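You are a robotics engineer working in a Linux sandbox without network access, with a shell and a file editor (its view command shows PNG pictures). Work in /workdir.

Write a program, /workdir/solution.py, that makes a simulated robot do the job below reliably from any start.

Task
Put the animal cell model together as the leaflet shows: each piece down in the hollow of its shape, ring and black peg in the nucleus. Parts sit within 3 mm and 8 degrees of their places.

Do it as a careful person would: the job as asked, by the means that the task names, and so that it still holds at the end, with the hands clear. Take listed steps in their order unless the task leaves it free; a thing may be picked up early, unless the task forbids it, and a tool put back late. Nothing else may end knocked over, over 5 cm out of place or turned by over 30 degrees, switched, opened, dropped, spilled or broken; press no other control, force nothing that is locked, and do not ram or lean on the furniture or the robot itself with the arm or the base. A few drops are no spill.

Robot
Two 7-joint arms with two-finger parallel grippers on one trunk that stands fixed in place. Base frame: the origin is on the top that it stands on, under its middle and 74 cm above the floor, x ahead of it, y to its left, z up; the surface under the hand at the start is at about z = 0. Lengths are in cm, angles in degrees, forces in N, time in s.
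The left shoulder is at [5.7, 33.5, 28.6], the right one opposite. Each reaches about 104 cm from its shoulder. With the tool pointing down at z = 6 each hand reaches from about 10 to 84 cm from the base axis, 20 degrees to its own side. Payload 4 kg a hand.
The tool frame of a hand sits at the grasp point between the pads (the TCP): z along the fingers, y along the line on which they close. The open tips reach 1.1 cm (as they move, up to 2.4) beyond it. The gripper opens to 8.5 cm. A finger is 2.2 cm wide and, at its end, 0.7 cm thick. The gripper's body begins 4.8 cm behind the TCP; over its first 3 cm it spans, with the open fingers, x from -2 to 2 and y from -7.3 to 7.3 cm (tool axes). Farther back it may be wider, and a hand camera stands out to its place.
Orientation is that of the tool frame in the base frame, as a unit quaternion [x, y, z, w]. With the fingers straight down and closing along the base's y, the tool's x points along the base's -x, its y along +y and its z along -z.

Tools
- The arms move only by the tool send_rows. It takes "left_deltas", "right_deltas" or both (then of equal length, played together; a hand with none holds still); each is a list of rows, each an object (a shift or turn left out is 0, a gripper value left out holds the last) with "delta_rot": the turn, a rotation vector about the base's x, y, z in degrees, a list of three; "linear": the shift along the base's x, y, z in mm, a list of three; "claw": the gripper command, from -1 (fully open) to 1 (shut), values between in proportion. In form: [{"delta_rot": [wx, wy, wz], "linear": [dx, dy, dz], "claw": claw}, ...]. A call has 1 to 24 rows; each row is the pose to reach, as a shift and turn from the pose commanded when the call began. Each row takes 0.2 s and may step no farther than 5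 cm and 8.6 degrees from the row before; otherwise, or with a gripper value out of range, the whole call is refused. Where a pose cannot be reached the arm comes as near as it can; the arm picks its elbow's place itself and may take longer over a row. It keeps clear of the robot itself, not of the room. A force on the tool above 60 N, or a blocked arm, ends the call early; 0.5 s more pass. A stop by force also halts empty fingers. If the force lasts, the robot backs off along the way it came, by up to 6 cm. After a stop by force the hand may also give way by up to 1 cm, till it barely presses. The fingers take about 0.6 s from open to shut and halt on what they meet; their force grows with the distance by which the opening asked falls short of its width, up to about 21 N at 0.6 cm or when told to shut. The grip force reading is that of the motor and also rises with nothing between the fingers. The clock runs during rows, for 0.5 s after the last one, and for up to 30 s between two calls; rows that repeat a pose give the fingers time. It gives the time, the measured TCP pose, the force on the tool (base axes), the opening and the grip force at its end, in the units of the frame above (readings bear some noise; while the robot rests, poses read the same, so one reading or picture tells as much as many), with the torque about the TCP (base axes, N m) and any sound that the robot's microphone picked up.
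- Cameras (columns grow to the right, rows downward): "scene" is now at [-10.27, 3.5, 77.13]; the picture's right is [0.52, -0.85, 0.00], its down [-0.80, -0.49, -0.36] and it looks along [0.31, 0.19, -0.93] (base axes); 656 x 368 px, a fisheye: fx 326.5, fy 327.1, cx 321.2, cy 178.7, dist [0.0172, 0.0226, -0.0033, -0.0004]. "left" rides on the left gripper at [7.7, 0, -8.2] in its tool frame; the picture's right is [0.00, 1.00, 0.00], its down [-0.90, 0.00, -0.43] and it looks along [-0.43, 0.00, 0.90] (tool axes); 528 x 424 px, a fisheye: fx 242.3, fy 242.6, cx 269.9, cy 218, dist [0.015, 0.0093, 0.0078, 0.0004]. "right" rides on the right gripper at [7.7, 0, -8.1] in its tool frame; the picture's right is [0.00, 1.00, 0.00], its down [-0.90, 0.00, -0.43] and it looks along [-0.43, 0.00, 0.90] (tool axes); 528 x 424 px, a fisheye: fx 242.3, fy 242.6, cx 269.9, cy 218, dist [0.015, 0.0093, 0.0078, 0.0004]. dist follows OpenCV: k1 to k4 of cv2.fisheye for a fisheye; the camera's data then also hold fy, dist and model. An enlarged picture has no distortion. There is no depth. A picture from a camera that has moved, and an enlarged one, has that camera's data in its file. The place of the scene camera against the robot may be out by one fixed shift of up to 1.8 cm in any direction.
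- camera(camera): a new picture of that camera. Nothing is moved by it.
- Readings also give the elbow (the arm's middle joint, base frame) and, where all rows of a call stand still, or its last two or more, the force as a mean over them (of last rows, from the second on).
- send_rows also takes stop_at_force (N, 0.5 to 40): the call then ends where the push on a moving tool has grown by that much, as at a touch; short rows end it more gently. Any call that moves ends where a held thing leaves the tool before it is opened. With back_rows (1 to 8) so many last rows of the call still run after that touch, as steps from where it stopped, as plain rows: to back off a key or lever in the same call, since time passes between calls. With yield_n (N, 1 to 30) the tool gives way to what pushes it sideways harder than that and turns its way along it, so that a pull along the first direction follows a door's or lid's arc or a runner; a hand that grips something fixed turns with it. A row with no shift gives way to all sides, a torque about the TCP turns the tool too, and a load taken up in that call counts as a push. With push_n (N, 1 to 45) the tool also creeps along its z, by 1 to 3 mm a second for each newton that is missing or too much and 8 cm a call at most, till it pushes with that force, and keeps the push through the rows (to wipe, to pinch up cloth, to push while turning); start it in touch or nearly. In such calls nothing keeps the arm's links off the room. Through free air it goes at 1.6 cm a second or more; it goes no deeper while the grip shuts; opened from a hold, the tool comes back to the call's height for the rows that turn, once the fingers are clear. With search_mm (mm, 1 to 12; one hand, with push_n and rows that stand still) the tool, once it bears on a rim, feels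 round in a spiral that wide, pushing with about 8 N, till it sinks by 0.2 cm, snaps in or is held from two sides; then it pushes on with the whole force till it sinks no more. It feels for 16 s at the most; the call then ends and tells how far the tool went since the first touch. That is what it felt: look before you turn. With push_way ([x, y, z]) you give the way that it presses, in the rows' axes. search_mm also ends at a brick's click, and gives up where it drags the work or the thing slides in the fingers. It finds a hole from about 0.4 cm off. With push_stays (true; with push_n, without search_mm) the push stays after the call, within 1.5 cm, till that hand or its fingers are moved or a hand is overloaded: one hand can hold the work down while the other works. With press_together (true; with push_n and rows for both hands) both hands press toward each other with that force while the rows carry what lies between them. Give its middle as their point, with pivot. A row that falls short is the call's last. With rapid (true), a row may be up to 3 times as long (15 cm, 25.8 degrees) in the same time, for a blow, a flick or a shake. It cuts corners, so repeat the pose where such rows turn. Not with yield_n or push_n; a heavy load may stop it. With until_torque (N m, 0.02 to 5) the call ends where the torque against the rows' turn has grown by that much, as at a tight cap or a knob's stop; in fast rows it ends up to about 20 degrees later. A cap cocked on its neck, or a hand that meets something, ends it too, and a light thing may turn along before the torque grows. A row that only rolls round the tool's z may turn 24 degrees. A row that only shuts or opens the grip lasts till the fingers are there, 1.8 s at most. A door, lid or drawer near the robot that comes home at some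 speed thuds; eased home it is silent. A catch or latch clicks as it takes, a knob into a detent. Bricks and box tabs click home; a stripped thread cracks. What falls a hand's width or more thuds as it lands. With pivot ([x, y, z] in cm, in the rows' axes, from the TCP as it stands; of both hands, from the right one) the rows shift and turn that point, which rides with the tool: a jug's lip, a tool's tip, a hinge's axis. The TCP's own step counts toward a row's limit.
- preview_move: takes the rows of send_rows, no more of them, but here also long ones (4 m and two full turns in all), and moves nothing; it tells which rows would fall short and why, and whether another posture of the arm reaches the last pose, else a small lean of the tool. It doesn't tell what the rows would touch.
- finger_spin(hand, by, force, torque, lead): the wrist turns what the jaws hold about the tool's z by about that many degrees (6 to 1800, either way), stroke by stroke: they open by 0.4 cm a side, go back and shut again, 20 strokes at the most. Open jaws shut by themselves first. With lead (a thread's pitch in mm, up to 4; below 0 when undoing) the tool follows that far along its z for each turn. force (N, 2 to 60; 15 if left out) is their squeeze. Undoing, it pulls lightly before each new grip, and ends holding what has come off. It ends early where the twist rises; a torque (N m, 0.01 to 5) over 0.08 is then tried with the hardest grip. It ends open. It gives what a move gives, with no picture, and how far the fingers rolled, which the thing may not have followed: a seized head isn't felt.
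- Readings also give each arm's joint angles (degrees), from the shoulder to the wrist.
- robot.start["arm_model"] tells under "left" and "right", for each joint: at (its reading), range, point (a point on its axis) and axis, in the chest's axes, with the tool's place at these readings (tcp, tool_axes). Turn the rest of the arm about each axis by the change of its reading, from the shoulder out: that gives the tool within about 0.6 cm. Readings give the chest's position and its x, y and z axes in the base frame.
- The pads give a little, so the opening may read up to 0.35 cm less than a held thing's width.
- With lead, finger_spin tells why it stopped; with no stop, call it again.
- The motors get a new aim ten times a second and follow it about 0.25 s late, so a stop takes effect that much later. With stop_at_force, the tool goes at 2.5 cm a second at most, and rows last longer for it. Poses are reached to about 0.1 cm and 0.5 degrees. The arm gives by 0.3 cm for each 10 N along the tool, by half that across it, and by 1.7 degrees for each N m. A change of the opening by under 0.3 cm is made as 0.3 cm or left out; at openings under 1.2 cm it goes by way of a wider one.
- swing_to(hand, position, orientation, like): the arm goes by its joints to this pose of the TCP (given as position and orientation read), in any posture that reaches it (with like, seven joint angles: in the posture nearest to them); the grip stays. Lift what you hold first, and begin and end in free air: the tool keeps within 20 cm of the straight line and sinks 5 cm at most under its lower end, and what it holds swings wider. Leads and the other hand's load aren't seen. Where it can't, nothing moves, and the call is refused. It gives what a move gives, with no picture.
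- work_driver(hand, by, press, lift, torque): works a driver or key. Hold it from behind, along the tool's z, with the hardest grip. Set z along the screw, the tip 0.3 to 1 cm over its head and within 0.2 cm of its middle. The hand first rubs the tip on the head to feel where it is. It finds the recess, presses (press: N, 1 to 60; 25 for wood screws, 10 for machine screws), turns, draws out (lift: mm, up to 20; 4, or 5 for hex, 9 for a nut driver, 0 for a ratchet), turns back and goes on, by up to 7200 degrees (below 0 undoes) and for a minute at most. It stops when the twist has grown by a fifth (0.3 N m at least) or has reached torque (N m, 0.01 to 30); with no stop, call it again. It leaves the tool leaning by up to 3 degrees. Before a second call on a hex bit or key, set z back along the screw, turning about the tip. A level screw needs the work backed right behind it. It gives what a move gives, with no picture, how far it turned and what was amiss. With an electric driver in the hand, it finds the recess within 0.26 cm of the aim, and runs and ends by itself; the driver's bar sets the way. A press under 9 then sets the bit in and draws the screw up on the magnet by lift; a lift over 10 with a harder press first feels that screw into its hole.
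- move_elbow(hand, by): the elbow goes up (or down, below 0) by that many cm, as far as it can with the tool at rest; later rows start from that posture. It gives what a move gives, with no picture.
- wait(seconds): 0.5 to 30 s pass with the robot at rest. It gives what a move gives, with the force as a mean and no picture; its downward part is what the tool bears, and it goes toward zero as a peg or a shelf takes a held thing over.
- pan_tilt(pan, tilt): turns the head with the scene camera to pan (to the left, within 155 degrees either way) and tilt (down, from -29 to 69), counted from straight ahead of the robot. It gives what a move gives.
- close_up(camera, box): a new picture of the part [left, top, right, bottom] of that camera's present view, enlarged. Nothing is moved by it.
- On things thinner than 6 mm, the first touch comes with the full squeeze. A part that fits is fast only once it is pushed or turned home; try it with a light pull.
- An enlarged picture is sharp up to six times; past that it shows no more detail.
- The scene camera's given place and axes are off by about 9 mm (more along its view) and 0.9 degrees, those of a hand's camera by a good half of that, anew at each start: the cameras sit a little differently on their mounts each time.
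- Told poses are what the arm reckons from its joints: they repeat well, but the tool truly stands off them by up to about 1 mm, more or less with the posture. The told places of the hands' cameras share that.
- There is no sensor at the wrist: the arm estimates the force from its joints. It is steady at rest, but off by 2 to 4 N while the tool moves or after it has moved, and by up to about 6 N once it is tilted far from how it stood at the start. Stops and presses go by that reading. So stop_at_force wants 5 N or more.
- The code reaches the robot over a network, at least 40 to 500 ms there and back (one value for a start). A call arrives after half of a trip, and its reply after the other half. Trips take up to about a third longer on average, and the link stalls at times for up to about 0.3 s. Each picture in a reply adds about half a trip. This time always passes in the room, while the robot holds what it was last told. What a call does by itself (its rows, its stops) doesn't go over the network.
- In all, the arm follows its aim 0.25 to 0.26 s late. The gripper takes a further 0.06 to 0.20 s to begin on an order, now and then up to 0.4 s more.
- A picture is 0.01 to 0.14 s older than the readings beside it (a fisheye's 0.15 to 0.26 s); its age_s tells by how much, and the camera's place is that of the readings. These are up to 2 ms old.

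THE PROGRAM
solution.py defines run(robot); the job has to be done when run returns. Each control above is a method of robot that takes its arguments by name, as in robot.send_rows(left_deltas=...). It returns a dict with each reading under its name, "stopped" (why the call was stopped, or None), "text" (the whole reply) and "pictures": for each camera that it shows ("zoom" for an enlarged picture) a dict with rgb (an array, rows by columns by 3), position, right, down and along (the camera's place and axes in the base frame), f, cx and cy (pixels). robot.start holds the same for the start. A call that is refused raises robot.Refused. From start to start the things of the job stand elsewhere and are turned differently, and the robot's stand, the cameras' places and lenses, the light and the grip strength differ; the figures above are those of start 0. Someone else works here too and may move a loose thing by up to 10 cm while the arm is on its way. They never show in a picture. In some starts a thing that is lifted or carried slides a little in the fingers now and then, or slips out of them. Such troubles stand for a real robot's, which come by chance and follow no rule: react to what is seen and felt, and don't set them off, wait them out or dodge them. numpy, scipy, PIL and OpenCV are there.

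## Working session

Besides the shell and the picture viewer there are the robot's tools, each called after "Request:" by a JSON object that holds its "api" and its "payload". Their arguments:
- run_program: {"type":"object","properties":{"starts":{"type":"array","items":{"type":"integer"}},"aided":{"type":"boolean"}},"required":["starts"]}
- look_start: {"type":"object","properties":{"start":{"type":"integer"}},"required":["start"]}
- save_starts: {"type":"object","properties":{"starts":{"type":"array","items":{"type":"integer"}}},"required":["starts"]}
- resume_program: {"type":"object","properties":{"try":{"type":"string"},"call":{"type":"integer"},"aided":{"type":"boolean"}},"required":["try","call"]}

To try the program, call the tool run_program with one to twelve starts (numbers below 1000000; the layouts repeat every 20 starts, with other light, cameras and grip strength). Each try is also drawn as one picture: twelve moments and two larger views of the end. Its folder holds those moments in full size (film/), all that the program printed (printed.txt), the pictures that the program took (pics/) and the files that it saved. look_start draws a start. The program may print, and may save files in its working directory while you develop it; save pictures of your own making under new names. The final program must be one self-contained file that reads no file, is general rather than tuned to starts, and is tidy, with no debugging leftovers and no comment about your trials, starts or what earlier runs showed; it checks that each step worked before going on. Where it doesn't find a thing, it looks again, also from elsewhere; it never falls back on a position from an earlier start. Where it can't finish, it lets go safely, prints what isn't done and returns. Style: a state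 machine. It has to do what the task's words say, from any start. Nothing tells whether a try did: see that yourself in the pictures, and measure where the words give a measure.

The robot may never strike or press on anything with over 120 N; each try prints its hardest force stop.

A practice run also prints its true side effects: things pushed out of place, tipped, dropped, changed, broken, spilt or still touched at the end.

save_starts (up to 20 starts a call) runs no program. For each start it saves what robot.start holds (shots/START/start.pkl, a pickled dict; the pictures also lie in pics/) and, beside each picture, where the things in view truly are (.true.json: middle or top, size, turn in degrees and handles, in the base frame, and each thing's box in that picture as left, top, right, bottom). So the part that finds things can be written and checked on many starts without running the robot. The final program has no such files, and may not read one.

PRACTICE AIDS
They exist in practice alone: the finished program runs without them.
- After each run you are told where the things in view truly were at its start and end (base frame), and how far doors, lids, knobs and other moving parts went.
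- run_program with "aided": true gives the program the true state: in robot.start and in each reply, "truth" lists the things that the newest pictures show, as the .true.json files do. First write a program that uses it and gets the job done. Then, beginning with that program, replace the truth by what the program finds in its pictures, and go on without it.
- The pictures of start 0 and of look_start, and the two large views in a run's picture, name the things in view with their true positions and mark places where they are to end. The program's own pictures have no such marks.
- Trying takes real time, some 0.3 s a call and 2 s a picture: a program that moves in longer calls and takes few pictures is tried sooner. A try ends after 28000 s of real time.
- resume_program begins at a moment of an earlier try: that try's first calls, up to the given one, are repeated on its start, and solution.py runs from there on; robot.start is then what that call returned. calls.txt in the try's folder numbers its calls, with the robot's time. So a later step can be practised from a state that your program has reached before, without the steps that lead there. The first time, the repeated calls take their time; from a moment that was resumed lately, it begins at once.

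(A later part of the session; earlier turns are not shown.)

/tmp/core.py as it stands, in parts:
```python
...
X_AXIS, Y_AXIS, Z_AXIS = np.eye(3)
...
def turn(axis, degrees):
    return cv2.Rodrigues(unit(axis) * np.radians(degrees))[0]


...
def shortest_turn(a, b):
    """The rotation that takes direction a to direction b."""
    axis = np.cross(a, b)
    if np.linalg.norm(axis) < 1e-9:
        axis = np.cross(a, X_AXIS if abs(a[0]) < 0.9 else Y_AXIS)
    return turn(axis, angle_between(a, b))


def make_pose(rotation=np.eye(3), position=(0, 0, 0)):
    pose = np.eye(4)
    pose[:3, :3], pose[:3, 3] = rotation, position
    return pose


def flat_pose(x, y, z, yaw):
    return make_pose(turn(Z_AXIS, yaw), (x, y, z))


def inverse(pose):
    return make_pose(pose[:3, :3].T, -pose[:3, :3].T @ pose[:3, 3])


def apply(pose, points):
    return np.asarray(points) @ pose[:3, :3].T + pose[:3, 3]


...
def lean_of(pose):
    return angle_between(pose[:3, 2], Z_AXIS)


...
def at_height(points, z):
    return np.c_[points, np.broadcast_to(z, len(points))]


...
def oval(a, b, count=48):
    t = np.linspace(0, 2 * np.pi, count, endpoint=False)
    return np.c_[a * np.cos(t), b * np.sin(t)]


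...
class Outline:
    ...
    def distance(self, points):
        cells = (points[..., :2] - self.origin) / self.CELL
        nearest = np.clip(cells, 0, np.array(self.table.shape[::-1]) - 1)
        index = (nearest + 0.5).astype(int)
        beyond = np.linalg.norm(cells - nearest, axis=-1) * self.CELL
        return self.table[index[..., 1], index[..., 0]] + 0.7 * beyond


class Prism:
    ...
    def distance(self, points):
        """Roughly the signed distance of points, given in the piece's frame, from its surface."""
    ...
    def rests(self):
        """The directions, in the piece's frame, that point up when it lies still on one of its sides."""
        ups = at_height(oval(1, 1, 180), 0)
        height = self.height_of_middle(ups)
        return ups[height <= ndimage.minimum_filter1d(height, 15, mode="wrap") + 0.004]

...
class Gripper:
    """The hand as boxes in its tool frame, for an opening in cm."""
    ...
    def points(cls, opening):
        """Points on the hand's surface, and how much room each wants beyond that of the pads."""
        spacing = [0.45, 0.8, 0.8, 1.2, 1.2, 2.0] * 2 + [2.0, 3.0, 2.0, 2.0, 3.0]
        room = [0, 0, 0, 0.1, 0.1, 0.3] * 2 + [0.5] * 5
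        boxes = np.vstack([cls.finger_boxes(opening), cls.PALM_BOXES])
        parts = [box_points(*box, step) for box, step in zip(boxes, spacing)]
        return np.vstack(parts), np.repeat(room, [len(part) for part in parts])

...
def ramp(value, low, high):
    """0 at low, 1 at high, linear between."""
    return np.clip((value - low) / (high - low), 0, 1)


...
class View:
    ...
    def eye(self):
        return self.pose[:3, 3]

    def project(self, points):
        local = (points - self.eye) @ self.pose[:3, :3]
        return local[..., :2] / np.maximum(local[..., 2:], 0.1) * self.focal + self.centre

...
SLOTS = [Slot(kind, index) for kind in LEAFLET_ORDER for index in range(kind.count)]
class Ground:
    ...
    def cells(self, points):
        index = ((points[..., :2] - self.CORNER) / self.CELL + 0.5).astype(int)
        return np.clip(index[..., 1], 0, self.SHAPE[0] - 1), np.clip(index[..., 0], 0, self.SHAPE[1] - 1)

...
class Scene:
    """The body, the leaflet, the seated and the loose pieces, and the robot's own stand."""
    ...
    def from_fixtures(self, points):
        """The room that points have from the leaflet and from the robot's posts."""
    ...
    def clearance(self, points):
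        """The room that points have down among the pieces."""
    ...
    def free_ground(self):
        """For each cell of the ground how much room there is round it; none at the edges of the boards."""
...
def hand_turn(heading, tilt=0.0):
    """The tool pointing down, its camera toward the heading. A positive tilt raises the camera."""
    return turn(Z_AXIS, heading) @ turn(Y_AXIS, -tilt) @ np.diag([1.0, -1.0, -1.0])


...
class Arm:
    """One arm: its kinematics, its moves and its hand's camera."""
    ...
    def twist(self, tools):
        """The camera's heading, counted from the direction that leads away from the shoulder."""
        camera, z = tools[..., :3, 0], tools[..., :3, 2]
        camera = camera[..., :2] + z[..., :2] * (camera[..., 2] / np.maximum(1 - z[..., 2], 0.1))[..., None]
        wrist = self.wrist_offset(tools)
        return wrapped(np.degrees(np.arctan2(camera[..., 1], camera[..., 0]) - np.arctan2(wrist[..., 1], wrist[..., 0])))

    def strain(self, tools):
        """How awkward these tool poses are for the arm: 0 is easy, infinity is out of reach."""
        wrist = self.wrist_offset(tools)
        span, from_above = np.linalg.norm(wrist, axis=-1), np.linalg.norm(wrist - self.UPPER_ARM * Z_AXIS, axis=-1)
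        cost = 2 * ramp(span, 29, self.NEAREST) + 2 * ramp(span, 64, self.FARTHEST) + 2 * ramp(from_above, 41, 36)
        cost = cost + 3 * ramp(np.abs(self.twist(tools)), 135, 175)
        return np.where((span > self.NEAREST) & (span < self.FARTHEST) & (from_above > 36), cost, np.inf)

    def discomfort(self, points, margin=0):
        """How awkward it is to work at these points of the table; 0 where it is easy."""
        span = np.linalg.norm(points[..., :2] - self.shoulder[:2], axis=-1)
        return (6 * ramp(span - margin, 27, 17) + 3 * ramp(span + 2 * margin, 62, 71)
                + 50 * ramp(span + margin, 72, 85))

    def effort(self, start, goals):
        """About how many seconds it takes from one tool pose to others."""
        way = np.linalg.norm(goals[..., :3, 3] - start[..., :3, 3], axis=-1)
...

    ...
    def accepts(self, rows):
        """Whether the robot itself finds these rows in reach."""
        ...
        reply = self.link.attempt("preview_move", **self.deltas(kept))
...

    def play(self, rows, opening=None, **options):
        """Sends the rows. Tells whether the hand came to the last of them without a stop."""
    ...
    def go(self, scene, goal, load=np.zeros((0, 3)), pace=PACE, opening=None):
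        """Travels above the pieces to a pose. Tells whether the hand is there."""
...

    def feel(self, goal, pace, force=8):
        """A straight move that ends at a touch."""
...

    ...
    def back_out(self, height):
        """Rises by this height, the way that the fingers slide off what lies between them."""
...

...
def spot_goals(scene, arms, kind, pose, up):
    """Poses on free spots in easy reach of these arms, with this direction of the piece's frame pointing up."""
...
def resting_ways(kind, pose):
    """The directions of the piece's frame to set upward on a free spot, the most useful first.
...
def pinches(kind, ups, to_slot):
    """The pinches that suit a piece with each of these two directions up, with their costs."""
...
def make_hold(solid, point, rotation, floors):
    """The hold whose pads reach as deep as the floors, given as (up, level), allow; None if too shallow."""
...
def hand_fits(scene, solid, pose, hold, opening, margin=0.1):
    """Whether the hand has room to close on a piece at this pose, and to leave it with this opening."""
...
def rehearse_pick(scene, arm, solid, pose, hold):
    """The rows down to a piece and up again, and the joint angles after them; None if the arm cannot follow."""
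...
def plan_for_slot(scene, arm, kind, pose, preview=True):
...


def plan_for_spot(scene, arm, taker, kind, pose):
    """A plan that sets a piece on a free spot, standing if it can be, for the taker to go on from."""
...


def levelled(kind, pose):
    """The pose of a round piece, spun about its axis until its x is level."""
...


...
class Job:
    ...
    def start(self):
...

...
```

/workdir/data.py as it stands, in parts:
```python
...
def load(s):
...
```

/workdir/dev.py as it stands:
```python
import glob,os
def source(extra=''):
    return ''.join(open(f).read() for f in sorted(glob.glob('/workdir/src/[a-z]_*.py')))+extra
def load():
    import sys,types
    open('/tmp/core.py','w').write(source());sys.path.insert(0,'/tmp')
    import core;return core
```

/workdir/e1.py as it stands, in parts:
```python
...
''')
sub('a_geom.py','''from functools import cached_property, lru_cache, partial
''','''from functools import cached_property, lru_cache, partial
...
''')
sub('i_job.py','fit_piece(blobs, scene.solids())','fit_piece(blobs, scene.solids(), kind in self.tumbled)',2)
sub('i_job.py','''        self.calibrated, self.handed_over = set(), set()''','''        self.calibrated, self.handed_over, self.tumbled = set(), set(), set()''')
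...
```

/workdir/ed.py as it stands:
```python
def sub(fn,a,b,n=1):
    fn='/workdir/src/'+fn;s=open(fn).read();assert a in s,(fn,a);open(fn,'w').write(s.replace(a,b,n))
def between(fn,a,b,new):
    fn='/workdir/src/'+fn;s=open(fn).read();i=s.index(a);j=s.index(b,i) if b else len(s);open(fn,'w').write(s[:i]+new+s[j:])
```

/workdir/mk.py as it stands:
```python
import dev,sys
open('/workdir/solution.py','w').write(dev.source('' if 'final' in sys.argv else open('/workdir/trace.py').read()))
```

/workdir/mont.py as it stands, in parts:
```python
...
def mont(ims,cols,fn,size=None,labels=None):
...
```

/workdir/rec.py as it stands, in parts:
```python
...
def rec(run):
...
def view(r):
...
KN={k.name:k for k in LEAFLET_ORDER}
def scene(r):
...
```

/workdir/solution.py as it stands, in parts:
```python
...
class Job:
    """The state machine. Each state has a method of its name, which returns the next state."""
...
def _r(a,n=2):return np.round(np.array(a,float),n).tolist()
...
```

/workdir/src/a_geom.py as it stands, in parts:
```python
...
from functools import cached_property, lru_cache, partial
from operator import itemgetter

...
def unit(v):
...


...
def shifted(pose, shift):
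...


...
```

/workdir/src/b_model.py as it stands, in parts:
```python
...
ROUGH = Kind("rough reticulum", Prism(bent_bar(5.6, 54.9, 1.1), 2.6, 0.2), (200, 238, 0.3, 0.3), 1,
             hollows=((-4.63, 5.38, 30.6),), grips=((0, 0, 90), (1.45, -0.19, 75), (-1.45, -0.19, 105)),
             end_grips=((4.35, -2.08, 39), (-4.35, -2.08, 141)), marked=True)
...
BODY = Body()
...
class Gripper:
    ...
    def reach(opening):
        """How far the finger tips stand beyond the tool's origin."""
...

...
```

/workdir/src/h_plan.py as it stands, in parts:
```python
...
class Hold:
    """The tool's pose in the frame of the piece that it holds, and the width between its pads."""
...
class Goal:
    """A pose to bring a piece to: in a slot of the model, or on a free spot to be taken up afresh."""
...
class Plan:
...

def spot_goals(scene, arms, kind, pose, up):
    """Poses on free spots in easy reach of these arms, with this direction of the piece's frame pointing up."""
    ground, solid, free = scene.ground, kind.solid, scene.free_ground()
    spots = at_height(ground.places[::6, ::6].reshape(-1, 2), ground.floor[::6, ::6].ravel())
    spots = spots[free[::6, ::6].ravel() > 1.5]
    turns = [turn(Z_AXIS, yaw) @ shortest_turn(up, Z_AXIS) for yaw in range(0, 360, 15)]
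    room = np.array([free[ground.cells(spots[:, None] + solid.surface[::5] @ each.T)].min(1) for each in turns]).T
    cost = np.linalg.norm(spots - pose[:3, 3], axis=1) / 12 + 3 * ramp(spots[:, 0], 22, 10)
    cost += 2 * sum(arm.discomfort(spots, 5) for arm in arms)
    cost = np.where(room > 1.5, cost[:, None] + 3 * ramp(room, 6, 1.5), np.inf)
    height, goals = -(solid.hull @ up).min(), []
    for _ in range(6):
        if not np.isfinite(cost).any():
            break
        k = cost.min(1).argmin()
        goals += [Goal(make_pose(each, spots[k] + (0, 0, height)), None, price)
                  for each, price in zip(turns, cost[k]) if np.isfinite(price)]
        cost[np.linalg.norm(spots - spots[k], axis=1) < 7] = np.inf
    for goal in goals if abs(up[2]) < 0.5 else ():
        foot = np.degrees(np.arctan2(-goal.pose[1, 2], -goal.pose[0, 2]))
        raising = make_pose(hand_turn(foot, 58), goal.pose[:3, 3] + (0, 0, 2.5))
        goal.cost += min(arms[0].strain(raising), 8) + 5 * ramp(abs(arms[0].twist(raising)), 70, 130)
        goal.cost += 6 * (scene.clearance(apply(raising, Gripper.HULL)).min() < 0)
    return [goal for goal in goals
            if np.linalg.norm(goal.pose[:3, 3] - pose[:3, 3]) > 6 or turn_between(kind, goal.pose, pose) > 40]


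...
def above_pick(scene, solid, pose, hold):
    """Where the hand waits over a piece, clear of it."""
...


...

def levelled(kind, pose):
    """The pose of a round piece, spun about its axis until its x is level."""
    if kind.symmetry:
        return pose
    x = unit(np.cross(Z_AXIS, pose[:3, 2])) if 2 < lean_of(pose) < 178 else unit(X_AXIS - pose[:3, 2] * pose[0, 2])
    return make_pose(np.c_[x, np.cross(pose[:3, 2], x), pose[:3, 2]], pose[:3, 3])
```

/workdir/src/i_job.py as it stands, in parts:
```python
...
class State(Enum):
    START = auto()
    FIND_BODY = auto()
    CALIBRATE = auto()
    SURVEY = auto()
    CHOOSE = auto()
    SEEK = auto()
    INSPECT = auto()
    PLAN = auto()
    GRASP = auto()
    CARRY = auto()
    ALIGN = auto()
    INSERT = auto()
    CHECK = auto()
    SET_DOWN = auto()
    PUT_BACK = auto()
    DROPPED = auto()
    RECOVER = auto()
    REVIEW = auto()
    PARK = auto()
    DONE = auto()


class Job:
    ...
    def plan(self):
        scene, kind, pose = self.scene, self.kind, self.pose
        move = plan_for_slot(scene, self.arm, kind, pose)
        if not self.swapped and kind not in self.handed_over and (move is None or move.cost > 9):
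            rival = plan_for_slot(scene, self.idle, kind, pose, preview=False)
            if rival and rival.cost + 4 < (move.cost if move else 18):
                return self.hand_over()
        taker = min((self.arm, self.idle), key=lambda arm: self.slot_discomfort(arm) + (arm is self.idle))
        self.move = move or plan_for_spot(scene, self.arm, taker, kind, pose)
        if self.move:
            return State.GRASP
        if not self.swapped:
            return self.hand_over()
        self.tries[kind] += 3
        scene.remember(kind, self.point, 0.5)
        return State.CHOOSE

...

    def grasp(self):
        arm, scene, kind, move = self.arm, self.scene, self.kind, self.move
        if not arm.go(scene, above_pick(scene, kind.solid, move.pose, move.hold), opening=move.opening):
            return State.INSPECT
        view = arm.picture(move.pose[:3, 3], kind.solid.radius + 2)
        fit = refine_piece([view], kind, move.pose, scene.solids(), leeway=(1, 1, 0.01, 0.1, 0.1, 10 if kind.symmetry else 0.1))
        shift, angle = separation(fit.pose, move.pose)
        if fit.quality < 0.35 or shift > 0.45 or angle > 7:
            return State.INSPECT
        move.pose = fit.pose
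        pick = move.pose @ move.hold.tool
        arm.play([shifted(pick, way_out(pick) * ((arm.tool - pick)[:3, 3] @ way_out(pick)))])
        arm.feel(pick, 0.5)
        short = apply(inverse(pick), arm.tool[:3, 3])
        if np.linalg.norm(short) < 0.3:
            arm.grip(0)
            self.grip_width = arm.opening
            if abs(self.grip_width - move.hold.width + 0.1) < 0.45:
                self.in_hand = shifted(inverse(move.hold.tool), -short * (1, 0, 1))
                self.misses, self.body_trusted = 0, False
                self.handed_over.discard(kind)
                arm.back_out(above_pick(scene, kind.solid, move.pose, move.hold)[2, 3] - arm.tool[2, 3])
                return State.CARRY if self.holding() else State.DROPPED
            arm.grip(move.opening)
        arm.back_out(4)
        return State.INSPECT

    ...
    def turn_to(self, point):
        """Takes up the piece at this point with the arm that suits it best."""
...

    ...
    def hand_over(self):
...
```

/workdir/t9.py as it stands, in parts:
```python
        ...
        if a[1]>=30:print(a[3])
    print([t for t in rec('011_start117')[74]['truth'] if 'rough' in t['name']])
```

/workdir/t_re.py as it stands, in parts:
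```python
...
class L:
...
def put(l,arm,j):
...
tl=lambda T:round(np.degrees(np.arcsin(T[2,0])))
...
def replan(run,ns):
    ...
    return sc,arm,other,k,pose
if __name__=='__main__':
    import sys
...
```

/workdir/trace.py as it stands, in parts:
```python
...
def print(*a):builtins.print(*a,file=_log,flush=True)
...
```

```bash
cd /workdir && cat > t11.py <<'EOF'
from t_re import *
import core
sc,arm,other,k,pose=replan('011_start117',[75,76])
print(arm.side,[u.round(2) for u in resting_ways(k,pose)])
for up in resting_ways(k,pose):
    g=spot_goals(sc,(arm,arm),k,pose,up);print(up.round(2),len(g))
ups=(pose[2,:3],-Z_AXIS);C=Counter()
for point,rot,cost in pinches(k,ups,False):
    h=make_hold(k.solid,point,rot,[(u,(k.solid.hull@u).min()+.2+.35) for u in ups])
    if h is None:C[(tuple(point),'nohold')]+=1;continue
    T=pose@h.tool;P,w=Gripper.points(round(h.width+.9,1));P=apply(T,P)
    print(point,tl(T),round(h.width,2),'fix',(sc.from_fixtures(P)-w).min().round(2),'gr',(sc.ground.distance(P)-w).min().round(2),hand_fits(sc,k.solid,pose,h,h.width+.9),arm.strain(T).round(1),arm.twist(T).round(),rehearse_pick(sc,arm,k.solid,pose,h) is not None) if abs(tl(T)) in(0,20,40) else 0
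print(C)
EOF
python3 t11.py
```

```text
True [[ 0.17  0.99 -0.   15.42]
 [ 0.99 -0.17  0.   29.57]
 [ 0.   -0.   -1.    1.34]
 [ 0.    0.    0.    1.  ]] [3.38377285e+01 1.11924729e+01 3.37945234e-02] -89.2582502676655 [52.8 11.8  0. ] 0.0
right [array([-0., -1.,  0.]), array([0., 1., 0.]), array([-0., -0., -1.])]
[-0. -1.  0.] 82
[0. 1. 0.] 81
[-0. -0. -1.] 66
[0. 0. 0.] 20 2.38 fix -2.49 gr 0.65 False 0.0 -2.0 False
[0. 0. 0.] 40 2.53 fix -1.63 gr 0.64 False 0.0 -2.0 False
[0. 0. 0.] -40 2.53 fix -2.83 gr 0.12 False inf -1.0 False
[0. 0. 0.] -20 2.42 fix -2.8 gr 0.65 False inf -1.0 False
[0. 0. 0.] 0 2.33 fix -2.76 gr 0.64 False 0.0 -1.0 False
[0. 0. 0.] 20 2.42 fix -2.8 gr 0.65 False inf 179.0 False
[0. 0. 0.] 40 2.53 fix -2.83 gr 0.64 False inf 179.0 False
[0. 0. 0.] -40 2.53 fix -1.63 gr 0.64 False 3.0 178.0 False
[0. 0. 0.] -20 2.38 fix -2.49 gr 0.65 False 3.0 178.0 False
[0. 0. 0.] 0 2.33 fix -2.76 gr 0.64 False 3.0 179.0 False
[ 1.45 -0.19  0.  ] 20 2.41 fix -2.41 gr 0.66 False 0.0 16.0 False
[ 1.45 -0.19  0.  ] 40 2.56 fix -1.16 gr 0.66 False 0.0 20.0 False
[ 1.45 -0.19  0.  ] -40 2.58 fix -3.49 gr 0.66 False inf 10.0 False
[ 1.45 -0.19  0.  ] -20 2.41 fix -3.4 gr 0.66 False inf 12.0 False
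[ 1.45 -0.19  0.  ] 0 2.33 fix -3.22 gr 0.65 False 0.2 14.0 False
[ 1.45 -0.19  0.  ] 20 2.41 fix -3.4 gr 0.66 False inf -168.0 False
[ 1.45 -0.19  0.  ] 40 2.58 fix -3.49 gr 0.66 False inf -170.0 False
[ 1.45 -0.19  0.  ] -40 2.56 fix -1.16 gr 0.66 False 1.9 -160.0 False
[ 1.45 -0.19  0.  ] -20 2.41 fix -2.41 gr 0.66 False 2.2 -164.0 False
[ 1.45 -0.19  0.  ] 0 2.33 fix -3.22 gr 0.65 False 2.5 -166.0 False
[-1.45 -0.19  0.  ] 20 2.41 fix -2.47 gr 0.64 False 0.0 -20.0 False
[-1.45 -0.19  0.  ] 40 2.58 fix -2.09 gr 0.64 False 0.0 -25.0 False
[-1.45 -0.19  0.  ] -40 2.56 fix -2.51 gr 0.64 False inf -12.0 False
[-1.45 -0.19  0.  ] -20 2.41 fix -2.46 gr 0.64 False inf -14.0 False
[-1.45 -0.19  0.  ] 0 2.33 fix -2.37 gr 0.64 False 0.0 -16.0 False
[-1.45 -0.19  0.  ] 20 2.41 fix -2.46 gr 0.64 False inf 166.0 False
[-1.45 -0.19  0.  ] 40 2.56 fix -2.51 gr 0.64 False inf 168.0 False
[-1.45 -0.19  0.  ] -40 2.58 fix -2.09 gr 0.64 False 1.5 155.0 False
[-1.45 -0.19  0.  ] -20 2.41 fix -2.47 gr 0.64 False 1.9 160.0 False
[-1.45 -0.19  0.  ] 0 2.33 fix -2.37 gr 0.64 False 2.1 164.0 False
[ 4.35 -2.08  0.  ] 20 2.38 fix -2.55 gr 0.67 False 0.0 56.0 False
[ 4.35 -2.08  0.  ] 40 2.55 fix -0.86 gr 0.66 False 0.0 64.0 False
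[ 4.35 -2.08  0.  ] -40 2.43 fix -5.63 gr 0.66 False inf 37.0 False
[ 4.35 -2.08  0.  ] -20 2.38 fix -5.74 gr 0.68 False inf 42.0 False
[ 4.35 -2.08  0.  ] 0 2.34 fix -3.92 gr 0.67 False 0.9 48.0 False
[ 4.35 -2.08  0.  ] 20 2.38 fix -5.74 gr 0.68 False inf -138.0 False
[ 4.35 -2.08  0.  ] 40 2.43 fix -5.63 gr 0.66 False inf -143.0 False
[ 4.35 -2.08  0.  ] -40 2.55 fix -0.29 gr 0.66 False 0.0 -116.0 False
[ 4.35 -2.08  0.  ] -20 2.38 fix -2.29 gr 0.67 False 0.0 -124.0 False
[ 4.35 -2.08  0.  ] 0 2.34 fix -3.92 gr 0.67 False 0.9 -132.0 False
[-4.35 -2.08  0.  ] 20 2.38 fix -2.95 gr 0.63 False 0.0 -64.0 False
[-4.35 -2.08  0.  ] 40 2.43 fix -2.99 gr 0.62 False 0.0 -74.0 False
[-4.35 -2.08  0.  ] -40 2.55 fix -1.46 gr 0.62 False inf -41.0 False
[-4.35 -2.08  0.  ] -20 2.38 fix -2.47 gr 0.63 False 0.5 -46.0 False
[-4.35 -2.08  0.  ] 0 2.34 fix -2.94 gr 0.63 False 0.0 -54.0 False
[-4.35 -2.08  0.  ] 20 2.38 fix -2.47 gr 0.63 False 0.5 134.0 False
[-4.35 -2.08  0.  ] 40 2.55 fix -1.46 gr 0.62 False inf 139.0 False
[-4.35 -2.08  0.  ] -40 2.43 fix -2.99 gr 0.62 False 0.0 106.0 False
[-4.35 -2.08  0.  ] -20 2.38 fix -2.95 gr 0.63 False 0.0 116.0 False
[-4.35 -2.08  0.  ] 0 2.34 fix -2.94 gr 0.63 False 0.0 126.0 False
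Counter()
```

```bash
cd /workdir && cat > t13.py <<'EOF'
from rec import *
R=rec('011_start117');ims=[];lab=[]
for n in (69,70,73,74,75,76):
    v=view(R[n]);im=v.rgb.copy()
    for rad,c in((5.5,(255,0,0)),(4.5,(255,255,0))):
        for z in(0,3,8):
            cv2.polylines(im,[v.project(at_height(oval(rad,rad,64)+(5.7,33.5),z)).astype(np.int32)],True,c,1)
    ims.append(im);lab.append(f"{n} {R[n]['side']} {v.eye.round()}")
mont(ims,3,'v/a.png',(420,420),lab)
EOF
python3 t13.py; cat runs/01[01]*/log.txt | grep "! preview" | sed -E 's/.*\(row [0-9]+: //' | sed -E 's/[0-9.]+/N/g' | cut -c1-90 | sort | uniq -c | sort -rn | head
```

```text
    253 joint N, N at its end (N is at the shoulder); short by N cm and N degrees; another posture
    129 the arm would meet the robot's body; short by N cm and N degrees; another posture of the a
    118 joint N at its end (N is at the shoulder); short by N cm and N degrees; another posture of
     45 the arm would meet the other arm; short by N cm and N degrees; another posture of the arm 
      1 the arm would meet the other arm; short by N cm and N degrees; no clear posture reaches th
```

View /workdir/v/a.png

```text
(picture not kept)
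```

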